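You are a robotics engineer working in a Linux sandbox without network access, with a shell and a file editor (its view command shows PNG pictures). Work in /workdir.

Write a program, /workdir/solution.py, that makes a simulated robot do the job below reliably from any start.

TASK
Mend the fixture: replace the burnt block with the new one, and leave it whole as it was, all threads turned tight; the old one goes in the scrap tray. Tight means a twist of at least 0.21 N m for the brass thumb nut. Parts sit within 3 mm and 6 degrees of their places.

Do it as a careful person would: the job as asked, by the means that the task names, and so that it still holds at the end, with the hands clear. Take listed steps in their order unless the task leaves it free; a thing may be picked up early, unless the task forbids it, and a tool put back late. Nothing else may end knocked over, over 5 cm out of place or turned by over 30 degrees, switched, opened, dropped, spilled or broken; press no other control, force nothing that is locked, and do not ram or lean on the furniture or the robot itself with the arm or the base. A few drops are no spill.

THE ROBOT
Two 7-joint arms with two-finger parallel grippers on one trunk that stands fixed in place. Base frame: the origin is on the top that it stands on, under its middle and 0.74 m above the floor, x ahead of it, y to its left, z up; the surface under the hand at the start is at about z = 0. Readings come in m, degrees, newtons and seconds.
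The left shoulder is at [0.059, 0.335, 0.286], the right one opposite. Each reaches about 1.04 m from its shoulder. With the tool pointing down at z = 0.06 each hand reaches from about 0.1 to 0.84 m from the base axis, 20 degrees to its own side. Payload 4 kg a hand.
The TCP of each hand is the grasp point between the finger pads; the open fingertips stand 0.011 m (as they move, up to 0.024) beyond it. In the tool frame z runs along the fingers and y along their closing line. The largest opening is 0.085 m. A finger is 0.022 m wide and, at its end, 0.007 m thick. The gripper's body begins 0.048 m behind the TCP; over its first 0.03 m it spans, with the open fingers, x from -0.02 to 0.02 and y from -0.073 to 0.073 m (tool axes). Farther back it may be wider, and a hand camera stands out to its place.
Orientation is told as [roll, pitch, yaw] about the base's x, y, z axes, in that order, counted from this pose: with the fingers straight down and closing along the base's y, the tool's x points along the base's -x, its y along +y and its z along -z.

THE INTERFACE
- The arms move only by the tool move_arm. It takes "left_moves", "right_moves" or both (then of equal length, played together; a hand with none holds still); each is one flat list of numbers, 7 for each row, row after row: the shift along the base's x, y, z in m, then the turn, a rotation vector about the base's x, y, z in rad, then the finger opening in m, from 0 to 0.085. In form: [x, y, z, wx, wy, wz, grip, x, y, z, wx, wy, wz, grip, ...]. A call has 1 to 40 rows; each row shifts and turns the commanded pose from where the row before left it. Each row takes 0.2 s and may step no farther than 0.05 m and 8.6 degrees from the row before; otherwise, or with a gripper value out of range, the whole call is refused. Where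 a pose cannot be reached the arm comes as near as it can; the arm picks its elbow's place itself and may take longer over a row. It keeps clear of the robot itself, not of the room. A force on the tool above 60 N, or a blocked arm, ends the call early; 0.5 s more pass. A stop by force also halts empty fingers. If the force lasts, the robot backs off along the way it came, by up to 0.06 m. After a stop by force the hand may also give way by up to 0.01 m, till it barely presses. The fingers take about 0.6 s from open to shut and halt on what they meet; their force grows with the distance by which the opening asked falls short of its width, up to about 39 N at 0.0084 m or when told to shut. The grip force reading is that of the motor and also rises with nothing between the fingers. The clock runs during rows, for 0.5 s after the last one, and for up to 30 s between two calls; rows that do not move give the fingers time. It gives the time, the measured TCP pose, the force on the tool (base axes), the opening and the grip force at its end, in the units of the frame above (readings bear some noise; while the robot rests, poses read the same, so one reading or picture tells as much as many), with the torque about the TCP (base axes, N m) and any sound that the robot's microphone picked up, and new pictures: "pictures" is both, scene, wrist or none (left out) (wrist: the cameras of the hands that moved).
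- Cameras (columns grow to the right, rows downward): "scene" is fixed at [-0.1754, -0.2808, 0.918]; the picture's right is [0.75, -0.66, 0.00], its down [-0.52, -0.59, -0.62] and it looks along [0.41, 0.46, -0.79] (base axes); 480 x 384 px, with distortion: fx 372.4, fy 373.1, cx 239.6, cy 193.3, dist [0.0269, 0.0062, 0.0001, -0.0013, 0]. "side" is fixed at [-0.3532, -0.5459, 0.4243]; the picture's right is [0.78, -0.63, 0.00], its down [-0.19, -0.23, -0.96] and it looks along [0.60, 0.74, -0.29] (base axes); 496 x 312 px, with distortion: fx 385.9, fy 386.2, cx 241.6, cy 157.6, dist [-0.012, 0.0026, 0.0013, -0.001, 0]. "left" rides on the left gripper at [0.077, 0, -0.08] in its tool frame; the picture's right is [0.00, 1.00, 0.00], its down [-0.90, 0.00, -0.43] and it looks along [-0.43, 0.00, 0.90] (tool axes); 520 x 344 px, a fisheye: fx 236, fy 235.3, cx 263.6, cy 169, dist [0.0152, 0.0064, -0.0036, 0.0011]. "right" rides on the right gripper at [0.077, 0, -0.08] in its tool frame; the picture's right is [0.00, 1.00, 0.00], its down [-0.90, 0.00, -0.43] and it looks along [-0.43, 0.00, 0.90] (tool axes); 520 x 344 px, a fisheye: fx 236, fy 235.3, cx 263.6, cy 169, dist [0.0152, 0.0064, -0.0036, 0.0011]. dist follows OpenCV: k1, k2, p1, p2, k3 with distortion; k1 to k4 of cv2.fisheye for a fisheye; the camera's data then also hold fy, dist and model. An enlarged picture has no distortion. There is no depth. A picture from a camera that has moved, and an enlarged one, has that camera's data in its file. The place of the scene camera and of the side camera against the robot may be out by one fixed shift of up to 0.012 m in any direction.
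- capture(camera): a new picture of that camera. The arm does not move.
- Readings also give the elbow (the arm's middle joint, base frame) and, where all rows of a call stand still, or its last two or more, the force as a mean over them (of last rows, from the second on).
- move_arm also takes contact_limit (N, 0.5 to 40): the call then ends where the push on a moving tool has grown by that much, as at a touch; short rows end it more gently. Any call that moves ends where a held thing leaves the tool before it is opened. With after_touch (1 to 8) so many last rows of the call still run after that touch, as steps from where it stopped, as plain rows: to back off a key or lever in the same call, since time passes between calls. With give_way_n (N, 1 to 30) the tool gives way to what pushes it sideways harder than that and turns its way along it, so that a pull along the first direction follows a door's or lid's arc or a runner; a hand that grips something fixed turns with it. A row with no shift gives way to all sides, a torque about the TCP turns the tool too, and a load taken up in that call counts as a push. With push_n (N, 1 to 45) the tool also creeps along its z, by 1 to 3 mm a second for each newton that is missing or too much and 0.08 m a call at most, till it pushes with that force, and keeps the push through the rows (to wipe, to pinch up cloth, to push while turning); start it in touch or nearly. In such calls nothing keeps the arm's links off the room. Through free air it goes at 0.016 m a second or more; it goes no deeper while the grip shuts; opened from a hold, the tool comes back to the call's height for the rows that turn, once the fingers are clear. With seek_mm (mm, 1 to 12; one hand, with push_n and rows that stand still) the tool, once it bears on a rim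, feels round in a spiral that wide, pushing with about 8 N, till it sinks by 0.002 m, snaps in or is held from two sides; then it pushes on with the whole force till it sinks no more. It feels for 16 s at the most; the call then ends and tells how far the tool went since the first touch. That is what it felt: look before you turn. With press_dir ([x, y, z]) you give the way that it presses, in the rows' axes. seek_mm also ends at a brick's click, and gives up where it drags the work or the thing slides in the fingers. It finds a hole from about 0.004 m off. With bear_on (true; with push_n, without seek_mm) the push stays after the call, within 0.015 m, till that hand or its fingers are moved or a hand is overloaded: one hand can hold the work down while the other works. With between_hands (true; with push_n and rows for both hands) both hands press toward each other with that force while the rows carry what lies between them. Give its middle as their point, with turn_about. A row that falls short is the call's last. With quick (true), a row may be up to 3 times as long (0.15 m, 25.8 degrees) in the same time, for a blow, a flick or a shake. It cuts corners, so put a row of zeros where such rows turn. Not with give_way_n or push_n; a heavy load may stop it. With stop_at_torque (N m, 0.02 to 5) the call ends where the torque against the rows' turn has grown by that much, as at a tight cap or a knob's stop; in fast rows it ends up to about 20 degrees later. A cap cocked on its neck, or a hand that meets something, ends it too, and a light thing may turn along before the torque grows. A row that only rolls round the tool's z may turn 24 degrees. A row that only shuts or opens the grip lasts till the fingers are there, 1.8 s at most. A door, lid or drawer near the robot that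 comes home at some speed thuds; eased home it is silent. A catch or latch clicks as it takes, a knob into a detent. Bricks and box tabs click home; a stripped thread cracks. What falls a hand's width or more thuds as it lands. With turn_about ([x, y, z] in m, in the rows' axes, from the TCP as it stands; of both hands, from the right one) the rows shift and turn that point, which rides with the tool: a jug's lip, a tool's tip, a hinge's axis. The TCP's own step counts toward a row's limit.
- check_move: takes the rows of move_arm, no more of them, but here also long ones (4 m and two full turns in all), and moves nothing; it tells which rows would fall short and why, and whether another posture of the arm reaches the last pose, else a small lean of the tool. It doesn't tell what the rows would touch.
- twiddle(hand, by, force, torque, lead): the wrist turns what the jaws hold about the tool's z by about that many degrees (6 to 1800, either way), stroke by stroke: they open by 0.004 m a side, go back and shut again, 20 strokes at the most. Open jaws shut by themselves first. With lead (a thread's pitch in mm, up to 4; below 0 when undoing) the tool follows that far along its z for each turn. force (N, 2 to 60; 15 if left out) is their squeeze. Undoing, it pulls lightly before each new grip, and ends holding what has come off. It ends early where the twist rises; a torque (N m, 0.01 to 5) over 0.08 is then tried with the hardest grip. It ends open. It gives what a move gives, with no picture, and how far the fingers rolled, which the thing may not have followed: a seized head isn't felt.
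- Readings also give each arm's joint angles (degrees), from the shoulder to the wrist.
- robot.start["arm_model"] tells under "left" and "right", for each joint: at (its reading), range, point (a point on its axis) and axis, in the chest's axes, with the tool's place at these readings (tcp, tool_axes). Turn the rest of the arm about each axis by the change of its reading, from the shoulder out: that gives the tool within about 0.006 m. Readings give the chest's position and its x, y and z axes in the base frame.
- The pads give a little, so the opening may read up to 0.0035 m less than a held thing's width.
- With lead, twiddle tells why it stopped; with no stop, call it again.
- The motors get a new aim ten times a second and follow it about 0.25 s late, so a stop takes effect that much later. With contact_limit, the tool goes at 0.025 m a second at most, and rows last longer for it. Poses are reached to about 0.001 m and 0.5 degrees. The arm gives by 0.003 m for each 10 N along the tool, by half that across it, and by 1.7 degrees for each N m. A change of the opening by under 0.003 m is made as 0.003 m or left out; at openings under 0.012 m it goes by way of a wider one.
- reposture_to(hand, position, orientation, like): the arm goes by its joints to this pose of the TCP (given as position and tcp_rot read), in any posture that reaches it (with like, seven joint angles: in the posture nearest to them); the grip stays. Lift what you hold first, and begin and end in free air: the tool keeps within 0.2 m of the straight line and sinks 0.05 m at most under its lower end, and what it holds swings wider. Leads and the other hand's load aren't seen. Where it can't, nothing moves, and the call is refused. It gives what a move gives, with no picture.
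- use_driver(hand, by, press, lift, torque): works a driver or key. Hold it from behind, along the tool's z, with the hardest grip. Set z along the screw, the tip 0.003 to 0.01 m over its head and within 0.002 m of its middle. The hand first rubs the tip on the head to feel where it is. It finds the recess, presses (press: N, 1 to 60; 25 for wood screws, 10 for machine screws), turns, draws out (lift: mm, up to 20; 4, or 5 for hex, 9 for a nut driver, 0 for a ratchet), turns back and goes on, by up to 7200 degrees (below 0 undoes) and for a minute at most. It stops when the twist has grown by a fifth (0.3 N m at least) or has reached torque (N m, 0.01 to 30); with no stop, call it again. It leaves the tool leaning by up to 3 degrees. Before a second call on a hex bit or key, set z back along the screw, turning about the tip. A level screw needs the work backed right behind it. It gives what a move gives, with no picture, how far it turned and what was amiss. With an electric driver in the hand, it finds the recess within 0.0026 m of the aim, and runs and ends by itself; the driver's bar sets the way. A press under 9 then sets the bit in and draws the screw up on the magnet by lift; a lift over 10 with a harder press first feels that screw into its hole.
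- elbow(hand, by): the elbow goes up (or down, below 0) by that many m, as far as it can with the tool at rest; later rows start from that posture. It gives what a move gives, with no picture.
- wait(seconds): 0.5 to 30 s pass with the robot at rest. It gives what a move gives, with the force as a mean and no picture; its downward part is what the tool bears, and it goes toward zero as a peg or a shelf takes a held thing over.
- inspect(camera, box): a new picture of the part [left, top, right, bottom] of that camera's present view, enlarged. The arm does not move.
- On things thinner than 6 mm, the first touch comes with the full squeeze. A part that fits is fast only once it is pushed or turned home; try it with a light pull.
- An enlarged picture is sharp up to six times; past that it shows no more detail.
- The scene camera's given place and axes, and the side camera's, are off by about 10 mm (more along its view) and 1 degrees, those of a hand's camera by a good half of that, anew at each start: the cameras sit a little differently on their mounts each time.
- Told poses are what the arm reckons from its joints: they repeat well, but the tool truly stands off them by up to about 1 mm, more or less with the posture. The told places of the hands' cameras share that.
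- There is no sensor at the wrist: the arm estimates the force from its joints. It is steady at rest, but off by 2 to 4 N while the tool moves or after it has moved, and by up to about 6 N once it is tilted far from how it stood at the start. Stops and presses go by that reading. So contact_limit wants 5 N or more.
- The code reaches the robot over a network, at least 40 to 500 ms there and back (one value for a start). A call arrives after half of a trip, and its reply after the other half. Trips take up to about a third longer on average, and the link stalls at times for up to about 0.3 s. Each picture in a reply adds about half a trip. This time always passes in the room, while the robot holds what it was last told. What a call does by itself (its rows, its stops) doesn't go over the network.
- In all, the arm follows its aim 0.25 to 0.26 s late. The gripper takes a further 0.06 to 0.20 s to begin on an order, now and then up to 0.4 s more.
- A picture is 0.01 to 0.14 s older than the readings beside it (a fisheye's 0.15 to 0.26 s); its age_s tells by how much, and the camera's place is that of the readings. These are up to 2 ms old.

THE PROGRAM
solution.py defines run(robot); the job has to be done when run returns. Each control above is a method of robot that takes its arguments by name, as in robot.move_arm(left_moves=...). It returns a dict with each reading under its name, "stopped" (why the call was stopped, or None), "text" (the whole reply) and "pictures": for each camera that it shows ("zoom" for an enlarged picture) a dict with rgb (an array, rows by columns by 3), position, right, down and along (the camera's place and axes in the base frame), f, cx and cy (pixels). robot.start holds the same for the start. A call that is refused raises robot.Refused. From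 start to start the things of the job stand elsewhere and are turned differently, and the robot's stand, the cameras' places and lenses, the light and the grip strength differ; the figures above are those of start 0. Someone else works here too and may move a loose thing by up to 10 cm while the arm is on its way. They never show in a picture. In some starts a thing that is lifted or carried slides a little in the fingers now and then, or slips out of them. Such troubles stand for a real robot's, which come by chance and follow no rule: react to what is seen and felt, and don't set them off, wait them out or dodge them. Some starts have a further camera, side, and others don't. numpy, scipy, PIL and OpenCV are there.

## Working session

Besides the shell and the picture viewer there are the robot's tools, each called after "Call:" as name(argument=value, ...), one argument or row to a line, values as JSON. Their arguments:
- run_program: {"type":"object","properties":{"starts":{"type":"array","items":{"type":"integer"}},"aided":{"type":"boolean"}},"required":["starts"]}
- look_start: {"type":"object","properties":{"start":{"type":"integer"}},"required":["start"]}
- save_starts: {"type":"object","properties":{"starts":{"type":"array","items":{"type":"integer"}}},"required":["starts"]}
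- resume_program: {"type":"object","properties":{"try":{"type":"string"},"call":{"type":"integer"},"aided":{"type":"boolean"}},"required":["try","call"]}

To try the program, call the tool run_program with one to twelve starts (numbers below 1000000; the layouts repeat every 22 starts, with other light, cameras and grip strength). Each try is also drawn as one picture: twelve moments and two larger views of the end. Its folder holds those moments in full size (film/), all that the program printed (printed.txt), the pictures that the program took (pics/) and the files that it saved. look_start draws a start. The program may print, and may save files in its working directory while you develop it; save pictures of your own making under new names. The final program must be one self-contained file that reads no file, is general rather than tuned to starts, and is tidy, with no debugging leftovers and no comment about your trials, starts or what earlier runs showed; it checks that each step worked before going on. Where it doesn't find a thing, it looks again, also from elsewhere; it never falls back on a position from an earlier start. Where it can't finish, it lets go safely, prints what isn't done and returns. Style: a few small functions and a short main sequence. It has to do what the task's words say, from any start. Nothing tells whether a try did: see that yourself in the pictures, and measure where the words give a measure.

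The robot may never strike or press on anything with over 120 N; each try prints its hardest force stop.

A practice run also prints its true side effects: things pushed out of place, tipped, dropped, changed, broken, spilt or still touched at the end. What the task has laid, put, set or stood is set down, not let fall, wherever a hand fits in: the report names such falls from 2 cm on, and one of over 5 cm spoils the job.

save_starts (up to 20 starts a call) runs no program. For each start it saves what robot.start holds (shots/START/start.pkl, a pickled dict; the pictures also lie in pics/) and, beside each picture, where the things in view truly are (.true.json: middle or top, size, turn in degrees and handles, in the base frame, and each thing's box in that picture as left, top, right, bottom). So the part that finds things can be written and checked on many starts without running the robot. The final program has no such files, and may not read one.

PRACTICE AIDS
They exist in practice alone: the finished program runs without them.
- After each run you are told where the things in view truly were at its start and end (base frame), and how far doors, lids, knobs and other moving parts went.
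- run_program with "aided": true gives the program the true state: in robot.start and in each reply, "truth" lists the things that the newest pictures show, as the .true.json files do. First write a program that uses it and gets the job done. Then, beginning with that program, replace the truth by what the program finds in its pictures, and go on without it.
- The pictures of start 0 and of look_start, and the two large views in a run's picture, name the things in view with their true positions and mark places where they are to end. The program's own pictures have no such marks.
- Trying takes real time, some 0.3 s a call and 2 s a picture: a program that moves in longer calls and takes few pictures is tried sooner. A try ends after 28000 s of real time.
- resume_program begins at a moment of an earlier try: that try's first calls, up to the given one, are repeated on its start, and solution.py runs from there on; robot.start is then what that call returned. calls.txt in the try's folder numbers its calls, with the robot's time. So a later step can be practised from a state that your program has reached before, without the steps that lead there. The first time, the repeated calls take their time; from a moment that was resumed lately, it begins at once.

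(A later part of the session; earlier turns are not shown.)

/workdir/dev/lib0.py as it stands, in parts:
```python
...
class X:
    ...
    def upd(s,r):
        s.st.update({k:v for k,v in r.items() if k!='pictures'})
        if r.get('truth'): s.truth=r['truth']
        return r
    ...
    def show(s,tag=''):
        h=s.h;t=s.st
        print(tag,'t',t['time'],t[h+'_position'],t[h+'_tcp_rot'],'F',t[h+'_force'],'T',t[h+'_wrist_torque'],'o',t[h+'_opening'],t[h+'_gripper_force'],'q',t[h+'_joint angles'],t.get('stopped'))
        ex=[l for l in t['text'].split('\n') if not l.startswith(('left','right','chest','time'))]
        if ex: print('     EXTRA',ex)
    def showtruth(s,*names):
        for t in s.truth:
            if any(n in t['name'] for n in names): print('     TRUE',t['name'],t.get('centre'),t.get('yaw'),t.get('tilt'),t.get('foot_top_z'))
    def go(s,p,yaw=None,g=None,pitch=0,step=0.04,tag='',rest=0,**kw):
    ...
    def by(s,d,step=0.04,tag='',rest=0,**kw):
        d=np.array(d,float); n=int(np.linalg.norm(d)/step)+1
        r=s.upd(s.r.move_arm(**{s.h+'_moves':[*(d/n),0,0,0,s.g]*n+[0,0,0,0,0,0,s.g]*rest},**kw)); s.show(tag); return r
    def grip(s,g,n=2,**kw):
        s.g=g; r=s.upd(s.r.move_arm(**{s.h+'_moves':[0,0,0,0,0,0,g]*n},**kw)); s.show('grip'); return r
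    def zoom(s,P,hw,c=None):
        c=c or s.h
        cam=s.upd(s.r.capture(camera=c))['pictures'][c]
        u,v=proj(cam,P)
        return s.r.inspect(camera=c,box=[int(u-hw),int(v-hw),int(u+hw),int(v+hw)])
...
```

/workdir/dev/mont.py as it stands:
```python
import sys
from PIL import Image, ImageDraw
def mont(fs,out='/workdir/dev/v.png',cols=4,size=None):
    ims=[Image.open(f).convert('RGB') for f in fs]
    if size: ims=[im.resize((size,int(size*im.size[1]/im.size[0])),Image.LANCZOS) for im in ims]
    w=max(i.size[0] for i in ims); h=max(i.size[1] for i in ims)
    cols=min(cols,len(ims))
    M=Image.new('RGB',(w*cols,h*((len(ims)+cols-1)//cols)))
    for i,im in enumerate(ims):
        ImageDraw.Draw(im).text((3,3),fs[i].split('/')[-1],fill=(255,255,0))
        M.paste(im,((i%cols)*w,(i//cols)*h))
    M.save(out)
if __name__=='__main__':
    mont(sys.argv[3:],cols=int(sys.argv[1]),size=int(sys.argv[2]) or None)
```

View /workdir/dev/v.png

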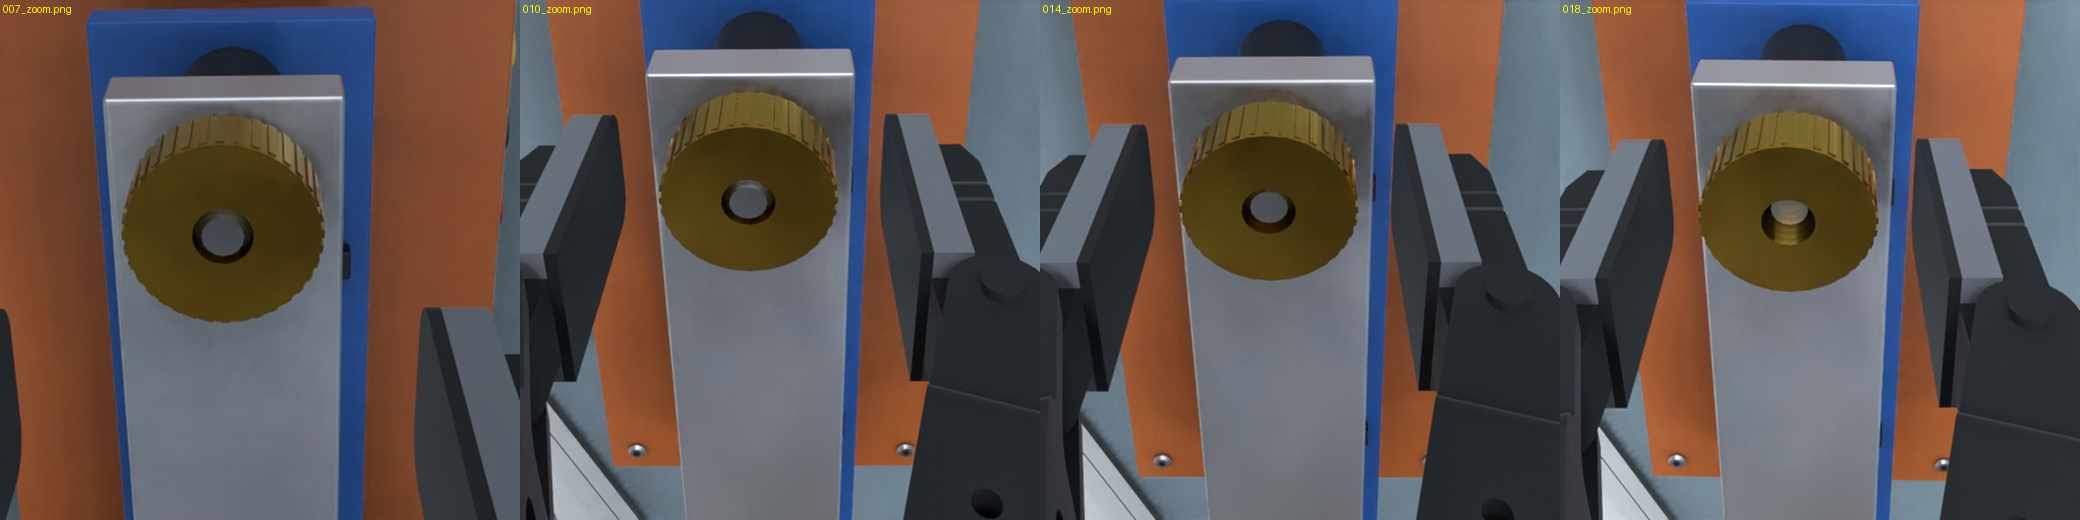

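```bash
cd /workdir; cat >> dev/lib0.py <<'E'
def roll(x,deg,dz=0,step=23.5,**kw):
    n=int(abs(deg)/step)+1
    t=time.time()
    r=x.upd(x.r.move_arm(**{x.h+'_moves':[0,0,dz/n,0,0,np.radians(deg)/n,x.g]*n},**kw)); x.show('roll %.1f'%(time.time()-t)); return r
E
cat > dev/e2.py <<'E'
def run(robot):
    x=X(robot,'right'); x.g=0.042
    x.upd(robot.wait(seconds=0.5)); x.show()
    x.go([0.19,0.181,0.1555],66)
    for i in range(6):
        roll(x,-270)
        x.grip(0.022,n=1)
        roll(x,270,0.00125*0.75)
        x.by([0,0,0.002],rest=2,tag='pull'); x.showtruth('nut')
        x.by([0,0,-0.002])
        x.grip(0.04,n=1)
        x.upd(robot.capture(camera='right')); x.showtruth('nut')
E
cat dev/lib0.py dev/e2.py > solution.py
```

```text
(no output)
```

Call:
resume_program(
  try="005_start0",
  call=13,
  aided=true,
)

```text
start 0: the program ran to its end; ended at 201 s after 44 calls; force stops 0; side effects: none; picture: runs/006_start0/film.png
truly, at the start (base frame, m): fixture base middle [0.221, 0.25, 0.071], turned -114.0 degrees; new block middle [0.059, -0.102, 0.015], turned -37.0 degrees; blue nest plate middle [0.22, 0.25, 0.083], turned -114.0 degrees; black spacer middle [0.251, 0.319, 0.1], turned -114.0 degrees; black spacer middle [0.19, 0.181, 0.1], turned -114.0 degrees; press bar middle [0.22, 0.25, 0.112], turned -114.0 degrees; brass thumb nut middle [0.251, 0.319, 0.133], turned -114.0 degrees; brass thumb nut middle [0.19, 0.181, 0.133], turned -114.0 degrees; burnt block middle [0.22, 0.25, 0.067], turned -114.0 degrees; scrap tray top [0.235, -0.16, 0.004], turned -90.0 degrees; bottom left small parts cabinet drawer middle [0.565, 0.095, 0.339], slid to 0.0 (shut 0.0, open 0.125); bottom second small parts cabinet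 drawer middle [0.565, -0.002, 0.339], slid to 0.0 (shut 0.0, open 0.125); third left small parts cabinet drawer middle [0.565, 0.095, 0.412], slid to 0.0 (shut 0.0, open 0.125); third second small parts cabinet drawer middle [0.565, -0.002, 0.412], slid to 0.0 (shut 0.0, open 0.125); bottom third small parts cabinet drawer middle [0.565, -0.099, 0.339], slid to 0.0 (shut 0.0, open 0.125); second left small parts cabinet drawer middle [0.565, 0.095, 0.485], slid to 0.0 (shut 0.0, open 0.125)
truly, at the end (base frame, m): fixture base middle [0.221, 0.25, 0.071], turned -114.0 degrees; new block middle [0.059, -0.102, 0.015], turned -37.0 degrees; blue nest plate middle [0.221, 0.25, 0.083], turned -114.0 degrees; black spacer middle [0.251, 0.319, 0.1], turned -114.0 degrees; black spacer middle [0.19, 0.181, 0.1], turned -114.0 degrees; press bar middle [0.221, 0.25, 0.112], turned -114.0 degrees; brass thumb nut middle [0.251, 0.319, 0.133], turned -114.0 degrees; brass thumb nut middle [0.19, 0.181, 0.14], turned 66.0 degrees; burnt block middle [0.22, 0.25, 0.067], turned -114.0 degrees; scrap tray top [0.235, -0.16, 0.004], turned -90.0 degrees; leaflet middle [0.457, 0.213, 0.133], turned -91.0 degrees; scrap tray middle [0.235, -0.16, 0.015], turned -90.0 degrees; bottom left small parts cabinet drawer middle [0.565, 0.095, 0.339], slid to 0.0 (shut 0.0, open 0.125)
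truly, parts that move: bottom left small parts cabinet drawer slides from 0 (shut) to 125 (open) mm: 0 at the start, 0 to 0 on the way, 0 at the end; bottom second small parts cabinet drawer slides from 0 (shut) to 125 (open) mm: 0 at the start, 0 to 0 on the way, 0 at the end; third left small parts cabinet drawer slides from 0 (shut) to 125 (open) mm: 0 at the start, 0 to 0 on the way, 0 at the end; third second small parts cabinet drawer slides from 0 (shut) to 125 (open) mm: 0 at the start, 0 to 0 on the way, 0 at the end; bottom third small parts cabinet drawer slides from 0 (shut) to 125 (open) mm: 0 at the start, 0 to 0 on the way, 0 at the end; second left small parts cabinet drawer slides from 0 (shut) to 125 (open) mm: 0 at the start, 0 to 0 on the way, 0 at the end
189, 0.1809, 0.1614] [-0.2, 0.1, 155.8] F [-0.9, -0.4, -0.2] T [0.18, -0.05, -0.06] o 0.04 0.1 q [107.7, 47.5, 60.5, 83.9, -42.1, 72.9, -67.2] None
grip t 178.4 [0.1894, 0.1812, 0.161] [-0.2, 0.1, 155.9] F [-0.6, 0.0, 0.2] T [0.2, -0.07, -0.12] o 0.028 23.3 q [107.6, 47.5, 60.3, 83.8, -42.1, 72.9, -67.1] None
roll 8.2 t 183.0 [0.1906, 0.1815, 0.1625] [0.1, 0.0, 65.9] F [1.5, 1.3, -0.1] T [0.25, -0.09, -0.08] o 0.028 22.6 q [42.3, 58.5, -74.2, 80.4, 55.9, 81.8, 130.2] None
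pull t 184.3 [0.1906, 0.1816, 0.1633] [0.0, -0.2, 66.0] F [1.2, 2.1, -0.6] T [0.11, -0.13, -0.05] o 0.028 22.4 q [42.3, 58.3, -74.2, 80.5, 55.9, 81.7, 130.2] None
     TRUE brass thumb nut [0.251, 0.319, 0.133] -114.0 0 [0.125, 0.141]
     TRUE brass thumb nut [0.19, 0.181, 0.142] 158.0 0 [0.134, 0.15]
 t 185.2 [0.1904, 0.1815, 0.1627] [0.0, -0.2, 66.0] F [1.0, 1.9, 0.1] T [0.07, -0.12, -0.04] o 0.028 23.0 q [42.3, 58.3, -74.2, 80.6, 56.0, 81.6, 130.2] None
grip t 186.2 [0.1898, 0.1807, 0.1621] [0.0, -0.2, 66.0] F [0.1, 0.5, 0.6] T [0.08, 0.07, 0.03] o 0.04 0.0 q [42.2, 58.3, -74.2, 80.8, 56.0, 81.5, 130.0] None
     TRUE brass thumb nut [0.251, 0.319, 0.133] -114.0 0 [0.125, 0.141]
     TRUE brass thumb nut [0.19, 0.181, 0.14] 157.0 0 [0.132, 0.148]
roll 3.0 t 191.1 [0.1894, 0.1809, 0.1616] [-0.3, 0.0, 155.8] F [-1.4, -0.2, 0.6] T [0.09, -0.23, -0.12] o 0.04 0.1 q [107.6, 47.3, 60.3, 84.0, -42.0, 72.8, -67.2] None
grip t 192.2 [0.1895, 0.1808, 0.1618] [-0.2, 0.0, 156.0] F [-1.0, -0.3, 0.9] T [0.15, -0.19, -0.09] o 0.028 22.8 q [107.5, 47.3, 60.1, 83.9, -41.9, 72.8, -67.1] None
roll 6.9 t 196.8 [0.1904, 0.1813, 0.1629] [0.0, 0.0, 65.9] F [0.1, 1.5, 0.1] T [0.24, -0.15, -0.01] o 0.028 22.8 q [42.3, 58.5, -74.5, 80.4, 56.1, 82.1, 130.1] None
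pull t 198.1 [0.1903, 0.1808, 0.1644] [0.0, -0.2, 66.1] F [0.1, 2.2, -1.5] T [0.17, -0.28, -0.04] o 0.028 22.6 q [42.2, 58.4, -74.6, 80.5, 56.1, 82.0, 130.2] None
     TRUE brass thumb nut [0.251, 0.319, 0.133] -114.0 0 [0.125, 0.141]
     TRUE brass thumb nut [0.19, 0.181, 0.143] 67.0 1 [0.135, 0.152]
 t 198.9 [0.1903, 0.1811, 0.1632] [0.0, -0.1, 66.0] F [0.0, 1.5, 0.9] T [0.07, -0.2, -0.07] o 0.028 22.8 q [42.3, 58.4, -74.4, 80.5, 56.1, 81.9, 130.1] None
grip t 200.2 [0.1897, 0.1811, 0.1628] [0.0, -0.1, 66.0] F [-1.4, -0.2, 0.7] T [0.18, -0.14, -0.07] o 0.04 0.1 q [42.3, 58.4, -74.4, 80.5, 56.0, 81.9, 130.0] None
     TRUE brass thumb nut [0.251, 0.319, 0.133] -114.0 0 [0.125, 0.141]
     TRUE brass thumb nut [0.19, 0.181, 0.14] 66.0 0 [0.132, 0.148]
```

```bash
cd /workdir; cut -c1-200 runs/006_start0/printed.txt | grep -v "0.251, 0.319" | head -42; python3 dev/mont.py 4 0 runs/006_start0/pics/*right.png
```

```text
 t 116.0 [0.1906, 0.1814, 0.1562] [-0.8, -0.3, 66.8] F [-1.3, 0.2, -0.2] T [0.02, -0.23, -0.17] o 0.042 0.1 q [48.8, 48.1, -52.5, 81.3, 39.8, 70.1, 141.0] None
 t 117.0 [0.1894, 0.1807, 0.1553] [-0.2, 0.1, 66.0] F [-1.5, -0.1, 0.0] T [0.14, -0.16, -0.03] o 0.042 0.0 q [48.4, 48.3, -52.6, 81.2, 39.3, 70.0, 140.7] None
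roll 2.7 t 121.7 [0.1897, 0.1809, 0.1561] [-0.3, -0.1, 155.7] F [-2.1, 0.2, 0.5] T [0.14, -0.23, -0.23] o 0.042 0.1 q [107.3, 47.5, 59.6, 84.4, -42.1, 72.0, -67.2] None
grip t 122.8 [0.1897, 0.1813, 0.1558] [-0.3, 0.0, 155.9] F [-1.8, 0.2, 0.9] T [0.26, -0.32, -0.15] o 0.028 23.0 q [107.3, 47.6, 59.5, 84.3, -42.1, 71.9, -67.1] None
roll 6.7 t 127.3 [0.1907, 0.1816, 0.1573] [-0.2, -0.3, 66.1] F [-0.3, 1.1, 1.2] T [0.23, -0.3, -0.05] o 0.028 22.6 q [43.5, 55.7, -68.6, 81.0, 52.2, 77.9, 132.4] None
pull t 128.6 [0.1907, 0.1816, 0.1573] [-0.2, -0.2, 66.0] F [0.1, 2.6, -2.4] T [0.26, -0.29, -0.06] o 0.028 22.7 q [43.5, 55.7, -68.6, 80.9, 52.2, 77.9, 132.4] None
     TRUE brass thumb nut [0.19, 0.181, 0.138] 157.0 0 [0.13, 0.146]
 t 129.5 [0.1907, 0.1816, 0.1572] [-0.3, -0.2, 66.0] F [0.0, 1.8, 1.2] T [0.18, -0.31, -0.07] o 0.028 22.8 q [43.6, 55.7, -68.5, 80.9, 52.2, 78.0, 132.4] None
grip t 130.6 [0.1898, 0.181, 0.1572] [-0.1, 0.3, 66.0] F [-0.7, 0.4, 0.2] T [0.09, -0.12, -0.11] o 0.04 0.0 q [43.6, 55.9, -68.5, 80.6, 51.8, 78.4, 132.7] None
     TRUE brass thumb nut [0.19, 0.181, 0.138] 157.0 0 [0.13, 0.146]
roll 3.1 t 135.4 [0.1897, 0.1811, 0.1572] [-0.4, -0.1, 155.8] F [-0.7, -0.8, -0.3] T [0.26, -0.12, -0.06] o 0.04 0.1 q [107.1, 47.3, 59.3, 84.3, -41.8, 71.9, -67.3] None
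grip t 136.7 [0.1895, 0.1812, 0.157] [-0.3, -0.1, 156.0] F [-0.6, -0.7, 0.1] T [0.28, -0.06, -0.01] o 0.028 22.5 q [107.1, 47.3, 59.1, 84.3, -41.8, 71.9, -67.2] None
roll 6.8 t 141.3 [0.1908, 0.1817, 0.1583] [-0.2, 0.0, 66.3] F [0.5, 0.9, 0.9] T [0.3, -0.37, -0.07] o 0.028 22.9 q [43.5, 55.8, -68.6, 80.6, 52.0, 78.3, 132.9] None
pull t 142.5 [0.1908, 0.1817, 0.1583] [-0.2, 0.1, 66.2] F [0.8, 1.8, -2.6] T [0.34, -0.38, -0.06] o 0.028 22.6 q [43.6, 55.8, -68.6, 80.5, 51.9, 78.4, 132.9] None
     TRUE brass thumb nut [0.19, 0.181, 0.139] 67.0 0 [0.131, 0.147]
 t 143.4 [0.1907, 0.1817, 0.1583] [-0.2, 0.1, 66.2] F [0.7, 1.0, 0.9] T [0.29, -0.39, -0.05] o 0.028 22.7 q [43.6, 55.8, -68.6, 80.5, 51.9, 78.4, 132.9] None
grip t 144.5 [0.1895, 0.1812, 0.1584] [-0.2, 0.1, 66.2] F [-0.6, 0.3, 0.5] T [0.07, 0.01, -0.06] o 0.04 0.1 q [43.7, 55.7, -68.6, 80.7, 51.9, 78.3, 132.7] None
     TRUE brass thumb nut [0.19, 0.181, 0.139] 68.0 0 [0.131, 0.147]
roll 2.7 t 149.5 [0.1897, 0.1807, 0.1581] [-0.4, -0.1, 155.9] F [-1.5, 0.0, 0.1] T [0.12, -0.11, -0.05] o 0.04 0.0 q [107.1, 47.1, 59.1, 84.3, -41.6, 71.8, -67.4] None
grip t 150.8 [0.1899, 0.1811, 0.1583] [-0.1, -0.1, 155.9] F [-0.5, 0.9, 1.0] T [0.18, -0.14, -0.09] o 0.028 23.1 q [106.9, 47.2, 58.9, 83.9, -41.4, 72.2, -67.5] None
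roll 6.5 t 155.4 [0.1906, 0.1816, 0.1595] [-0.2, 0.0, 66.0] F [1.2, 1.2, 0.2] T [0.25, -0.18, -0.08] o 0.028 22.7 q [43.5, 55.7, -68.8, 80.6, 52.0, 78.4, 132.6] None
pull t 156.7 [0.1906, 0.1816, 0.1595] [-0.2, -0.1, 66.1] F [1.6, 2.2, -3.1] T [0.27, -0.09, -0.1] o 0.028 22.8 q [43.5, 55.6, -68.8, 80.7, 52.1, 78.3, 132.5] None
     TRUE brass thumb nut [0.19, 0.181, 0.139] -22.0 0 [0.131, 0.147]
 t 157.5 [0.1906, 0.1816, 0.1595] [-0.2, -0.1, 66.1] F [1.5, 1.3, 0.7] T [0.23, -0.07, -0.11] o 0.028 23.1 q [43.5, 55.6, -68.8, 80.7, 52.1, 78.3, 132.5] None
grip t 158.6 [0.1899, 0.1808, 0.1597] [-0.2, -0.1, 66.1] F [-0.5, 0.1, 0.1] T [0.15, -0.03, -0.1] o 0.04 0.1 q [43.4, 55.5, -68.8, 80.9, 52.0, 78.2, 132.4] None
     TRUE brass thumb nut [0.19, 0.181, 0.139] -22.0 0 [0.131, 0.147]
roll 2.7 t 163.5 [0.1892, 0.1807, 0.16] [-0.3, -0.1, 155.7] F [-1.2, -1.9, -0.3] T [0.3, -0.12, -0.06] o 0.04 0.1 q [107.8, 47.7, 60.8, 84.2, -42.6, 72.8, -66.9] None
grip t 164.6 [0.1895, 0.181, 0.1592] [-0.2, 0.0, 155.8] F [-1.1, -0.4, -0.2] T [0.19, -0.26, -0.08] o 0.028 22.5 q [107.6, 47.8, 60.6, 84.0, -42.5, 72.9, -66.9] None
roll 7.6 t 169.1 [0.1909, 0.1817, 0.1606] [-0.2, -0.2, 65.8] F [0.2, 0.7, -0.1] T [0.3, -0.19, -0.1] o 0.028 23.6 q [42.4, 58.6, -74.2, 80.6, 56.4, 81.7, 129.8] None
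pull t 170.4 [0.1909, 0.1817, 0.1607] [-0.2, 0.0, 65.8] F [0.9, 1.9, -3.9] T [0.4, -0.25, -0.04] o 0.028 22.8 q [42.5, 58.6, -74.1, 80.4, 56.3, 81.9, 129.9] None
     TRUE brass thumb nut [0.19, 0.181, 0.14] -112.0 0 [0.132, 0.148]
 t 171.2 [0.1909, 0.1817, 0.1607] [-0.2, 0.0, 65.8] F [1.0, 1.0, -0.1] T [0.34, -0.22, -0.06] o 0.028 22.5 q [42.5, 58.6, -74.1, 80.4, 56.2, 81.9, 129.9] None
grip t 172.6 [0.1899, 0.181, 0.1608] [-0.2, 0.0, 65.8] F [-0.3, -0.9, -0.1] T [0.33, -0.04, -0.03] o 0.04 0.1 q [42.5, 58.5, -74.1, 80.6, 56.2, 81.8, 129.8] None
     TRUE brass thumb nut [0.19, 0.181, 0.14] -112.0 0 [0.132, 0.148]
roll 2.7 t 177.4 [0.189, 0.1809, 0.1614] [-0.2, 0.1, 155.8] F [-0.9, -0.4, -0.2] T [0.18, -0.05, -0.06] o 0.04 0.1 q [107.7, 47.5, 60.5, 83.9, -42.1, 72.9, -67.2] None
grip t 178.4 [0.1894, 0.1812, 0.161] [-0.2, 0.1, 155.9] F [-0.6, 0.0, 0.2] T [0.2, -0.07, -0.12] o 0.028 23.3 q [107.6, 47.5, 60.3, 83.8, -42.1, 72.9, -67.1] None
roll 8.2 t 183.0 [0.1906, 0.1815, 0.1625] [0.1, 0.0, 65.9] F [1.5, 1.3, -0.1] T [0.25, -0.09, -0.08] o 0.028 22.6 q [42.3, 58.5, -74.2, 80.4, 55.9, 81.8, 130.2] None
pull t 184.3 [0.1906, 0.1816, 0.1633] [0.0, -0.2, 66.0] F [1.2, 2.1, -0.6] T [0.11, -0.13, -0.05] o 0.028 22.4 q [42.3, 58.3, -74.2, 80.5, 55.9, 81.7, 130.2] None
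     TRUE brass thumb nut [0.19, 0.181, 0.142] 158.0 0 [0.134, 0.15]
 t 185.2 [0.1904, 0.1815, 0.1627] [0.0, -0.2, 66.0] F [1.0, 1.9, 0.1] T [0.07, -0.12, -0.04] o 0.028 23.0 q [42.3, 58.3, -74.2, 80.6, 56.0, 81.6, 130.2] None
grip t 186.2 [0.1898, 0.1807, 0.1621] [0.0, -0.2, 66.0] F [0.1, 0.5, 0.6] T [0.08, 0.07, 0.03] o 0.04 0.0 q [42.2, 58.3, -74.2, 80.8, 56.0, 81.5, 130.0] None
     TRUE brass thumb nut [0.19, 0.181, 0.14] 157.0 0 [0.132, 0.148]
```

```bash
cd /workdir; cat > dev/e3.py <<'E'
def run(robot):
    x=X(robot,'right'); x.g=0.04
    x.upd(robot.wait(seconds=0.5)); x.show()
    N=[np.array([0.19,0.181]),np.array([0.251,0.319])]
    x.go([*N[0],0.158],66)
    x.grip(0.02,n=1)
    x.by([0,0,0.03]); x.zoom([*N[0],0.15],70); x.showtruth('nut')
    x.go([0.2,0.05,0.2],66)
    x.go([0.2,0.05,0.04],66)
    x.by([0,0,-0.02],step=0.002,contact_limit=6,tag='touch'); x.zoom([0.2,0.05,0.01],70); x.showtruth('nut')
    x.grip(0.04,n=1); x.by([0,0,0.05]); x.zoom([0.2,0.05,0.01],50); x.showtruth('nut')
    x.go([0.2,0.05,0.2],66)
    x.go([*N[1],0.2],66)
    x.go([*N[1],0.151],66)
    for i in range(8):
        roll(x,-290)
        x.grip(0.022,n=1)
        roll(x,290,0.001)
        if i<7: x.grip(0.04,n=1)
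    x.by([0,0,0.03]); x.zoom([*N[1],0.15],70); x.showtruth('nut')
    x.go([0.14,0.08,0.2],66)
    x.go([0.14,0.08,0.04],66)
    x.by([0,0,-0.02],step=0.002,contact_limit=6,tag='touch'); 
    x.grip(0.04,n=1); x.by([0,0,0.16]); 
    x.go([0.2205,0.25,0.2],66,g=0.06)
    x.zoom([0.2205,0.25,0.125],100)
    x.zoom([*N[0],0.135],45)
    x.go([0.2205,0.25,0.135],66,g=0.06)
    x.grip(0.02,n=1)
    x.by([0,0,0.06],step=0.005); x.zoom([0.2205,0.25,0.17],130); x.showtruth('bar','spacer','nest','base')
    x.zoom([0.2205,0.25,0.14],40,'side')
    x.go([0.28,-0.01,0.2],90)
    x.go([0.28,-0.01,0.05],90)
    x.by([0,0,-0.035],step=0.002,contact_limit=6,tag='touch'); x.showtruth('bar')
    x.grip(0.06,n=1); x.by([0,0,0.1]);x.zoom([0.28,-0.01,0.01],100); x.showtruth('bar')
    x.go([0.2205,0.25,0.2],66,g=0.06)
    x.zoom([0.2205,0.25,0.09],100)
    x.zoom([*N[0],0.115],35)
E
cat dev/lib0.py dev/e3.py > solution.py
```

```text
(no output)
```

Call:
resume_program(
  try="006_start0",
  call=43,
  aided=true,
)

```text
start 0: the program ran to its end; ended at 328 s after 81 calls; force stops 2, the hardest at 84 N; side effects: pressed on parts cabinet with the arm or base; picture: runs/007_start0/film.png
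truly, at the start (base frame, m): fixture base middle [0.221, 0.25, 0.071], turned -114.0 degrees; new block middle [0.059, -0.102, 0.015], turned -37.0 degrees; blue nest plate middle [0.22, 0.25, 0.083], turned -114.0 degrees; black spacer middle [0.251, 0.319, 0.1], turned -114.0 degrees; black spacer middle [0.19, 0.181, 0.1], turned -114.0 degrees; press bar middle [0.22, 0.25, 0.112], turned -114.0 degrees; brass thumb nut middle [0.251, 0.319, 0.133], turned -114.0 degrees; brass thumb nut middle [0.19, 0.181, 0.133], turned -114.0 degrees; burnt block middle [0.22, 0.25, 0.067], turned -114.0 degrees; scrap tray top [0.235, -0.16, 0.004], turned -90.0 degrees; bottom left small parts cabinet drawer middle [0.565, 0.095, 0.339], slid to 0.0 (shut 0.0, open 0.125); bottom second small parts cabinet drawer middle [0.565, -0.002, 0.339], slid to 0.0 (shut 0.0, open 0.125); third left small parts cabinet drawer middle [0.565, 0.095, 0.412], slid to 0.0 (shut 0.0, open 0.125); third second small parts cabinet drawer middle [0.565, -0.002, 0.412], slid to 0.0 (shut 0.0, open 0.125); bottom third small parts cabinet drawer middle [0.565, -0.099, 0.339], slid to 0.0 (shut 0.0, open 0.125); second left small parts cabinet drawer middle [0.565, 0.095, 0.485], slid to 0.0 (shut 0.0, open 0.125)
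truly, at the end (base frame, m): fixture base middle [0.205, 0.152, 0.071], turned -97.0 degrees; new block middle [0.059, -0.102, 0.015], turned -37.0 degrees; blue nest plate middle [0.205, 0.152, 0.083], turned -97.0 degrees; black spacer middle [0.215, 0.226, 0.1], turned -97.0 degrees; black spacer middle [0.196, 0.078, 0.1], turned -97.0 degrees; press bar middle [0.205, 0.152, 0.112], turned -97.0 degrees; brass thumb nut middle [0.215, 0.226, 0.133], turned -91.0 degrees; brass thumb nut middle [0.157, 0.017, 0.013], turned 48.0 degrees; burnt block middle [0.205, 0.152, 0.067], turned -97.0 degrees; scrap tray top [0.235, -0.16, 0.004], turned -90.0 degrees; leaflet middle [0.457, 0.213, 0.133], turned -91.0 degrees; bottom left small parts cabinet drawer middle [0.565, 0.095, 0.339], slid to 0.0 (shut 0.0, open 0.125); third left small parts cabinet drawer middle [0.565, 0.095, 0.412], slid to 0.0 (shut 0.0, open 0.125); bottom second small parts cabinet drawer middle [0.565, -0.002, 0.339], slid to 0.0 (shut 0.0, open 0.125)
truly, parts that move: bottom left small parts cabinet drawer slides from 0 (shut) to 125 (open) mm: 0 at the start, 0 to 0 on the way, 0 at the end; bottom second small parts cabinet drawer slides from 0 (shut) to 125 (open) mm: 0 at the start, 0 to 0 on the way, 0 at the end; third left small parts cabinet drawer slides from 0 (shut) to 125 (open) mm: 0 at the start, 0 to 0 on the way, 0 at the end; third second small parts cabinet drawer slides from 0 (shut) to 125 (open) mm: 0 at the start, 0 to 0 on the way, 0 at the end; bottom third small parts cabinet drawer slides from 0 (shut) to 125 (open) mm: 0 at the start, 0 to 0 on the way, 0 at the end; second left small parts cabinet drawer slides from 0 (shut) to 125 (open) mm: 0 at the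 start, 0 to 0 on the way, 0 at the end; third third small parts cabinet drawer slides from 0 (shut) to 125 (open) mm: 0 at the start, 0 to 0 on the way, 0 at the end; bottom right small parts cabinet drawer slides from 0 (shut) to 125 (open) mm: 0 at the start, 0 to 0 on the way, 0 at the end
] -97.0 0 [0.085, 0.115]
     TRUE black spacer [0.196, 0.078, 0.1] -97.0 0 [0.085, 0.115]
     TRUE press bar [0.205, 0.152, 0.112] -97.0 0 [0.099, 0.125]
 t 314.9 [0.2798, -0.011, 0.1998] [-0.2, -0.3, 90.0] F [-1.7, 1.7, 1.5] T [-0.05, -0.03, -0.04] o 0.02 0.0 q [6.7, 53.8, -93.3, 105.4, 54.5, 83.4, 158.9] None
     EXTRA ['stops so far: 2, the hardest at 84 N']
 t 317.7 [0.2914, -0.0112, 0.0645] [-1.8, -0.1, 88.8] F [-0.2, 0.4, 1.8] T [-0.02, 0.07, -0.01] o 0.02 0.0 q [11.2, 62.9, -77.5, 114.9, 70.7, 69.4, 149.2] stopped in row 4 (right hand): the arm was blocked (upper arm on something outside); the commanded pose is now the measured one
     EXTRA ['the right upper arm leant on something, up to 189 N', 'hardest press of base, trunk or arm so far: 189 N', 'stops so far: 3, the hardest at 84 N', 'stopped in row 4 (right hand): the arm was blocked (upper arm on something outside); the commanded pose is now the measured one']
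touch t 321.7 [0.2998, -0.0131, 0.0497] [-3.0, -0.4, 88.3] F [0.3, -0.4, 1.8] T [0.1, 0.17, 0.0] o 0.02 0.1 q [11.5, 62.8, -74.4, 115.7, 73.3, 66.8, 148.0] stopped in row 13 (right hand): the arm was blocked (upper arm on something outside); the commanded pose is now the measured one
     EXTRA ['the right upper arm leant on something, up to 106 N', 'hardest press of base, trunk or arm so far: 189 N', 'stops so far: 4, the hardest at 84 N', 'stopped in row 13 (right hand): the arm was blocked (upper arm on something outside); the commanded pose is now the measured one']
     TRUE press bar [0.205, 0.152, 0.112] -97.0 0 [0.099, 0.125]
grip t 322.9 [0.2996, -0.0128, 0.0499] [-3.0, -0.5, 88.3] F [0.3, 0.3, 0.3] T [0.12, 0.08, 0.03] o 0.0601 0.0 q [11.5, 62.7, -74.3, 115.7, 73.2, 66.6, 148.0] None
     EXTRA ['the right upper arm leant on something, up to 11 N', 'hardest press of base, trunk or arm so far: 189 N', 'stops so far: 4, the hardest at 84 N']
 t 324.2 [0.2993, -0.0131, 0.1498] [-3.1, -0.6, 88.3] F [-2.0, 0.2, -0.1] T [0.11, -0.21, -0.14] o 0.0601 0.1 q [7.3, 53.9, -84.8, 110.0, 59.9, 75.0, 156.5] None
     EXTRA ['hardest press of base, trunk or arm so far: 189 N', 'stops so far: 4, the hardest at 84 N']
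     TRUE press bar [0.205, 0.152, 0.112] -97.0 0 [0.099, 0.125]
 t 326.9 [0.2212, 0.2505, 0.1997] [0.0, 0.4, 66.1] F [-1.3, -0.6, 0.7] T [0.23, -0.15, -0.1] o 0.0601 0.2 q [51.2, 60.3, -69.4, 56.6, 54.2, 91.2, 143.5] None
     EXTRA ['hardest press of base, trunk or arm so far: 189 N', 'stops so far: 4, the hardest at 84 N']
```

```bash
cd /workdir; cut -c1-230 runs/007_start0/printed.txt | grep -v "0.251, 0.319, 0.133" | grep -v "^grip" | head -40; python3 dev/mont.py 4 400 runs/007_start0/pics/*zoom.png
```

```text
 t 174.0 [0.19, 0.181, 0.1607] [-0.2, 0.0, 65.8] F [-0.4, -0.9, -0.2] T [0.33, -0.05, -0.02] o 0.04 0.1 q [42.5, 58.6, -74.1, 80.6, 56.2, 81.8, 129.8] None
 t 174.9 [0.1898, 0.181, 0.158] [0.3, -0.2, 66.3] F [-0.9, -0.9, 0.6] T [0.28, -0.13, -0.12] o 0.04 0.0 q [42.1, 58.8, -74.3, 81.1, 56.4, 81.2, 130.1] None
 t 176.9 [0.1906, 0.18, 0.1723] [0.1, 0.3, 66.2] F [1.0, 3.7, -25.4] T [0.43, -0.15, -0.03] o 0.028 30.6 q [42.3, 57.8, -74.6, 79.5, 55.0, 83.0, 131.2] None
     TRUE brass thumb nut [0.25, 0.317, 0.135] -114.0 5 [0.125, 0.144]
     TRUE brass thumb nut [0.191, 0.181, 0.155] -112.0 5 [0.145, 0.164]
 t 179.1 [0.1987, 0.0508, 0.2152] [0.1, -0.1, 66.0] F [-0.9, 0.8, 0.2] T [0.07, -0.13, 0.02] o 0.026 24.9 q [22.6, 47.4, -85.8, 100.4, 48.2, 79.7, 128.5] None
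 t 180.5 [0.1991, 0.0537, 0.1492] [-0.1, -0.5, 66.2] F [-1.1, -1.0, 4.5] T [0.07, -0.01, -0.05] o 0.0256 23.7 q [25.1, 51.6, -79.5, 106.4, 54.7, 71.6, 124.1] stopped in row 4 (right hand): the force on the tool passed its limit at
     EXTRA ['stops so far: 1, the hardest at 60 N', 'stopped in row 4 (right hand): the force on the tool passed its limit at 60 N (the readings are from after the stop); the commanded pose is now the measured one']
touch t 181.8 [0.1991, 0.0536, 0.1492] [-0.1, -0.5, 66.2] F [-0.9, -0.3, 3.0] T [0.08, -0.06, -0.06] o 0.0256 23.8 q [25.2, 51.6, -79.4, 106.4, 54.7, 71.5, 124.1] stopped in row 3 (right hand): the force on the tool changed by as 
     EXTRA ['stops so far: 1, the hardest at 60 N', "stopped in row 3 (right hand): the force on the tool changed by as much as was asked; the commanded pose now lies on the row's line, as far along as the tool got"]
     TRUE brass thumb nut [0.222, 0.223, 0.133] -100.0 0 [0.125, 0.141]
     TRUE brass thumb nut [0.2, 0.056, 0.133] -91.0 4 [0.124, 0.143]
     EXTRA ['stops so far: 1, the hardest at 60 N']
 t 184.6 [0.1992, 0.0537, 0.1994] [0.0, -0.8, 66.2] F [-1.7, 0.1, -0.1] T [0.06, -0.11, -0.12] o 0.04 0.1 q [23.2, 47.7, -83.7, 102.2, 49.6, 76.7, 128.0] None
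     EXTRA ['stops so far: 1, the hardest at 60 N']
     TRUE brass thumb nut [0.222, 0.223, 0.133] -100.0 0 [0.125, 0.141]
     TRUE brass thumb nut [0.157, 0.017, 0.013] 48.0 90 [-0.005, 0.031]
 t 186.1 [0.1995, 0.0501, 0.2001] [0.2, -0.2, 65.7] F [-0.9, 1.7, 0.8] T [-0.16, -0.03, -0.09] o 0.04 0.0 q [22.7, 47.6, -83.8, 102.2, 48.9, 77.0, 127.9] None
     EXTRA ['stops so far: 1, the hardest at 60 N']
 t 188.3 [0.2515, 0.3184, 0.1991] [-0.2, 0.6, 66.1] F [-1.4, -1.7, 0.1] T [0.43, -0.28, 0.01] o 0.04 0.1 q [63.7, 68.0, -65.5, 25.6, 58.8, 100.6, 158.9] None
     EXTRA ['stops so far: 1, the hardest at 60 N']
 t 189.5 [0.2512, 0.3198, 0.1518] [0.0, -0.3, 66.1] F [-0.8, 0.1, 0.3] T [0.08, 0.07, -0.08] o 0.04 0.0 q [59.8, 70.1, -67.5, 35.4, 60.7, 93.6, 153.8] None
     EXTRA ['stops so far: 1, the hardest at 60 N']
roll 3.2 t 194.8 [0.2509, 0.3195, 0.1509] [0.0, -0.3, 136.0] F [-0.4, 1.0, 1.9] T [-0.02, -0.04, 0.06] o 0.04 0.0 q [85.0, 62.6, 43.3, 38.0, -37.9, 87.9, -104.0] None
     EXTRA ['stops so far: 1, the hardest at 60 N']
     EXTRA ['stops so far: 1, the hardest at 60 N']
roll 3.1 t 201.3 [0.2517, 0.319, 0.1519] [0.1, -0.4, 66.4] F [-0.2, 0.1, 1.3] T [0.09, -0.02, -0.09] o 0.022 0.1 q [59.1, 70.8, -70.6, 36.1, 63.4, 94.2, 153.4] None
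     EXTRA ['stops so far: 1, the hardest at 60 N']
     EXTRA ['stops so far: 1, the hardest at 60 N']
roll 3.1 t 207.9 [0.2515, 0.3194, 0.1531] [-0.1, -0.5, 135.8] F [-0.4, 0.9, 0.0] T [0.06, 0.03, -0.02] o 0.04 0.2 q [85.5, 62.8, 45.9, 38.2, -40.2, 88.4, -103.3] None
     EXTRA ['stops so far: 1, the hardest at 60 N']
     EXTRA ['stops so far: 1, the hardest at 60 N']
roll 3.1 t 214.6 [0.2519, 0.3192, 0.1541] [0.2, -0.3, 66.2] F [-2.2, -0.1, 1.3] T [0.15, -0.23, -0.16] o 0.022 0.1 q [60.2, 68.5, -61.5, 35.4, 54.8, 92.1, 155.3] None
     EXTRA ['stops so far: 1, the hardest at 60 N']
     EXTRA ['stops so far: 1, the hardest at 60 N']
roll 3.6 t 221.4 [0.2508, 0.3197, 0.1535] [-0.1, -0.2, 135.8] F [-0.7, -0.1, 0.0] T [0.11, -0.12, -0.05] o 0.04 0.1 q [84.2, 62.1, 40.0, 37.5, -34.8, 87.6, -105.3] None
     EXTRA ['stops so far: 1, the hardest at 60 N']
     EXTRA ['stops so far: 1, the hardest at 60 N']
roll 3.9 t 227.9 [0.2518, 0.3192, 0.1552] [0.2, -0.3, 66.3] F [-1.5, -0.3, 0.7] T [0.23, -0.04, 0.03] o 0.022 0.1 q [59.5, 70.6, -70.4, 35.2, 63.1, 94.7, 153.7] None
     EXTRA ['stops so far: 1, the hardest at 60 N']
```

View /workdir/dev/v.png

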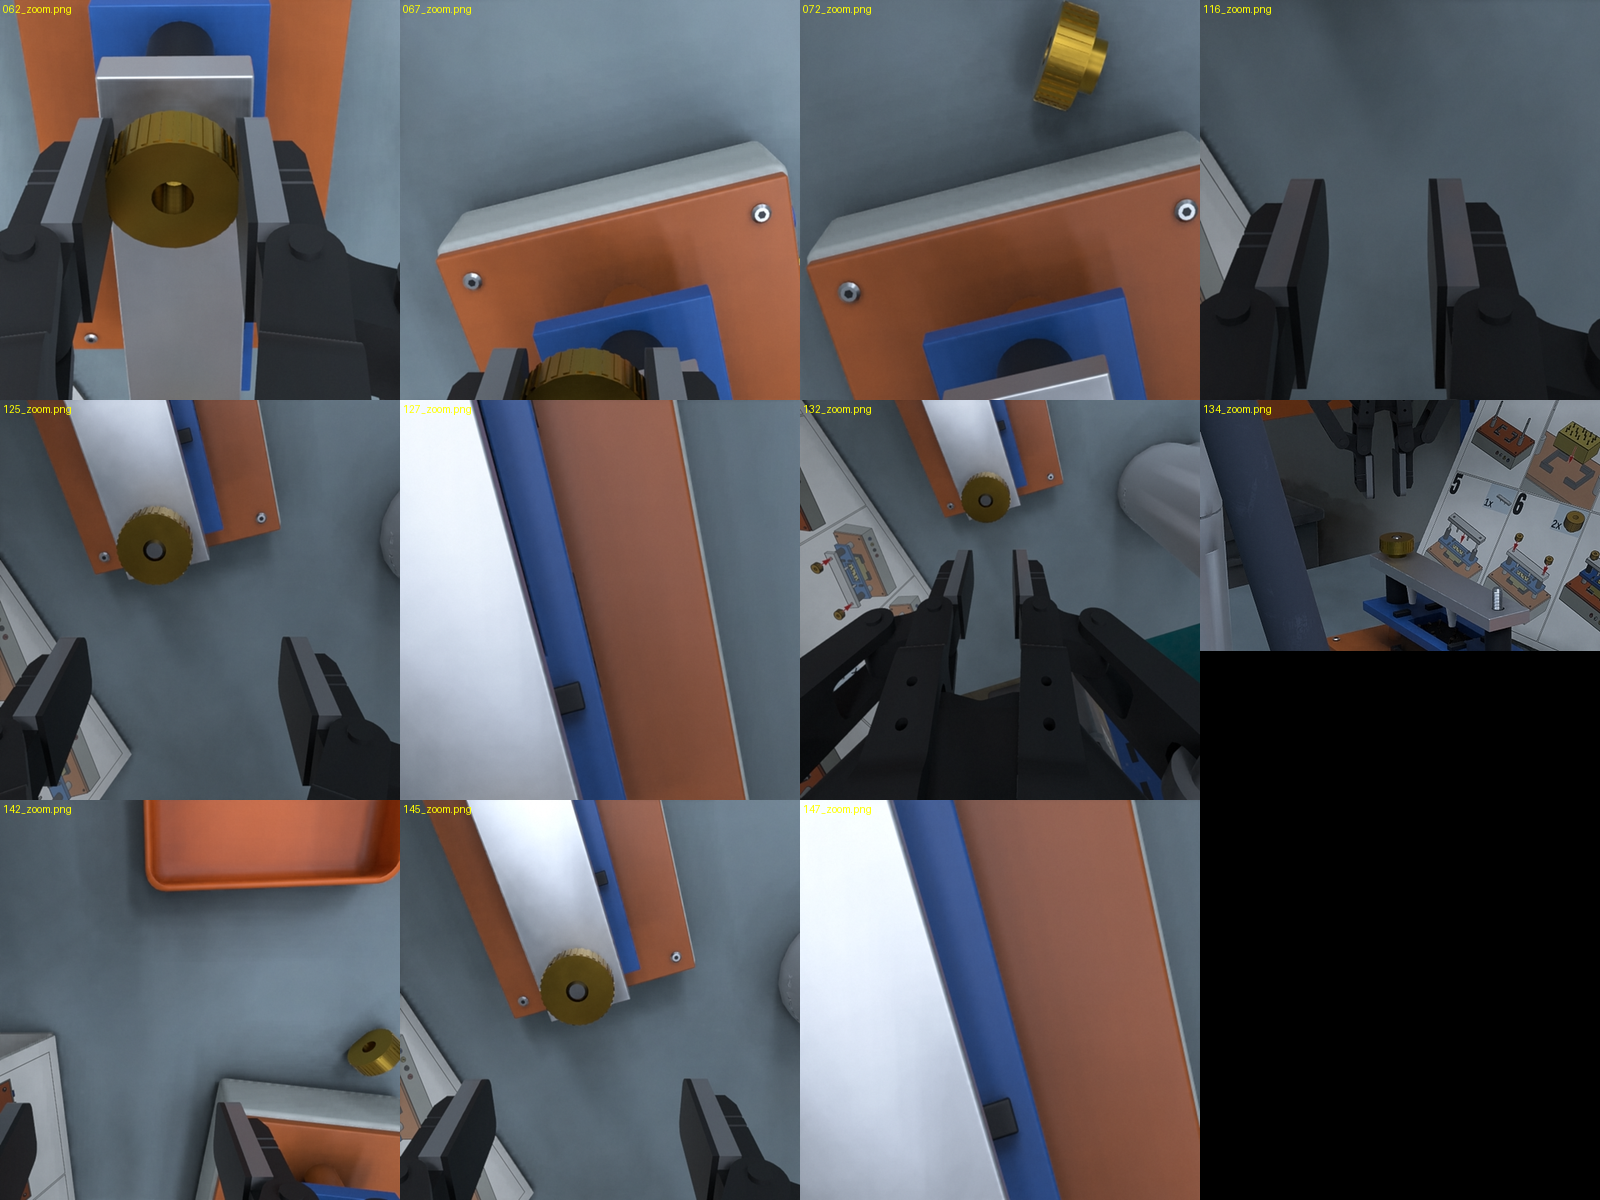

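```bash
cd /workdir; cat > dev/kin.py <<'E'
import numpy as np, pickle
from scipy.spatial.transform import Rotation as Rot
R0=np.diag([-1.,1,-1])
def rot(a,t):
    K=np.array([[0,-a[2],a[1]],[a[2],0,-a[0]],[-a[1],a[0],0]])
    return np.eye(3)+np.sin(t)*K+(1-np.cos(t))*K@K
class Kin:
    def __init__(s,st,h):
        m=st['arm_model'][h]; c=np.array(st['chest position'])
        s.at=np.radians(m['at']); s.P=np.array(m['point'])+c; s.A=np.array(m['axis']); s.A/=np.linalg.norm(s.A,axis=1)[:,None]
        s.tcp=np.array(m['tcp'])+c; s.R=np.array(m['tool_axes']).T; s.lim=np.radians(m['range'])
    def fk(s,q):
        R=np.eye(3); t=np.zeros(3); P=[];A=[]
        for i in range(7):
            P.append(R@s.P[i]+t); A.append(R@s.A[i])
            r=rot(s.A[i],q[i]-s.at[i]); t=t+R@(s.P[i]-r@s.P[i]); R=R@r
        return R@s.tcp+t,R@s.R,np.array(P),np.array(A)
    def jac(s,q):
        p,R,P,A=s.fk(q)
        return p,R,np.vstack([np.cross(A,p-P).T,A.T])
    def step(s,q,p1,R1):
        for _ in range(6):
            p,R,J=s.jac(q)
            e=np.r_[p1-p,Rot.from_matrix(R1@R.T).as_rotvec()]
            q=q+np.linalg.pinv(J)@e
        return q
if __name__=='__main__':
    np.set_printoptions(precision=1,suppress=True)
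    st=pickle.load(open('shots/0/start.pkl','rb'))
    k=Kin(st,'right')
    for q0,d,qq in [([48.4, 48.3, -52.6, 81.2, 39.3, 70.0, 140.7],-270,[107.3, 47.5, 59.6, 84.4, -42.1, 72.0, -67.2]),([107.3, 47.5, 59.6, 84.4, -42.1, 72.0, -67.2],270,[43.5, 55.7, -68.6, 81.0, 52.2, 77.9, 132.4]),([59.8, 70.1, -67.5, 35.4, 60.7, 93.6, 153.8],-290,[85.0, 62.6, 43.3, 38.0, -37.9, 87.9, -104.0])]:
        q=np.radians(q0); p,R,P,A=k.fk(q); print(p*1000,P[3]*1000)
        for a in np.linspace(0,d,31)[1:]:
            q=k.step(q,p,rot([0,0,1],np.radians(a))@R)
        print(np.degrees(q),qq)
    q=np.radians([51.5, 25.4, 2.1, 74.6, -0.9, 80.0, 130.6]); p,R,P,A=k.fk(q)
    for p1,y,qq in [([0.25,0.1,0.3],66,[56.6, 23.6, -14.5, 78.9, 5.9, 78.2, 174.8]),([0.19,0.181,0.2],66,[66.7, 35.5, -15.5, 78.4, 9.7, 67.3, 162.7])]:
        p,R,_,_=k.fk(q); w=Rot.from_matrix(rot([0,0,1],np.radians(y))@R0@R.T).as_rotvec()
        for a in np.linspace(0,1,11)[1:]:
            q=k.step(q,p+a*(np.array(p1)-p),Rot.from_rotvec(a*w).as_matrix()@R)
        print(np.degrees(q),qq); q=np.radians(qq)
E
python3 dev/kin.py; python3 - <<'E'
import json
for s in range(22):
    T={}
    for c in ['scene','side','left','right']:
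        d=json.load(open(f'/workdir/shots/{s}/pics/000_{c}.true.json'))
        for t in d['things']:
            if 'drawer' in t['name']: T[t['name']]=t
    k=sorted(T)
    print(s,[(n.replace(' small parts cabinet drawer',''),T[n]['handles'][0],T[n]['axis'][:2]) for n in k[:1]])
E
```

```text
[190.  180.4 155. ] [ 272.1 -102.8  569.7]
[ 84.7  37.3  15.3  83.4 -10.4  60.5 -91.4] [107.3, 47.5, 59.6, 84.4, -42.1, 72.0, -67.2]
[189.4 180.5 156.7] [-25.4 -27.7 566.2]
[ 71.2  37.4  -7.8  82.4   5.7  60.5 165.5] [43.5, 55.7, -68.6, 81.0, 52.2, 77.9, 132.4]
[250.9 320.4 152.4] [265.9   5.6 434.7]
[  64.7   63.5  -34.9   35.3   30.5   86.4 -128. ] [85.0, 62.6, 43.3, 38.0, -37.9, 87.9, -104.0]
[ 56.7  23.6 -14.4  78.7   5.8  78.4 175. ] [56.6, 23.6, -14.5, 78.9, 5.9, 78.2, 174.8]
[ 67.4  35.5 -14.1  78.2   8.8  67.4 163.6] [66.7, 35.5, -15.5, 78.4, 9.7, 67.3, 162.7]
0 [('bottom left', [0.482, 0.095, 0.354], [-1.0, 0.0])]
1 [('bottom left', [0.482, -0.055, 0.354], [-1.0, 0.0])]
2 [('bottom right', [0.482, 0.154, 0.354], [-1.0, 0.0])]
3 [('bottom right', [0.482, 0.154, 0.354], [-1.0, 0.0])]
4 [('bottom right', [0.482, 0.154, 0.354], [-1.0, 0.0])]
5 [('bottom right', [0.482, -0.246, 0.354], [-1.0, 0.0])]
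6 [('bottom second', [0.432, -0.101, 0.354], [-1.0, 0.0])]
7 [('bottom left', [0.482, -0.055, 0.354], [-1.0, 0.0])]
8 [('bottom left', [0.482, -0.055, 0.354], [-1.0, 0.0])]
9 [('bottom left', [0.482, -0.005, 0.354], [-1.0, 0.0])]
10 []
11 []
12 [('bottom left', [0.432, 0.095, 0.354], [-1.0, 0.0])]
13 [('bottom left', [0.482, 0.045, 0.354], [-1.0, 0.0])]
14 [('bottom second', [0.482, -0.152, 0.354], [-1.0, 0.0])]
15 [('bottom left', [0.482, 0.045, 0.354], [-1.0, 0.0])]
16 [('bottom left', [0.482, -0.055, 0.354], [-1.0, 0.0])]
17 [('bottom left', [0.482, 0.045, 0.354], [-1.0, 0.0])]
18 [('bottom right', [0.432, 0.104, 0.354], [-1.0, 0.0])]
19 [('bottom right', [0.482, -0.245, 0.354], [-1.0, 0.0])]
20 [('bottom right', [0.482, -0.296, 0.354], [-1.0, 0.0])]
21 [('bottom left', [0.482, 0.046, 0.354], [-1.0, 0.0])]
```

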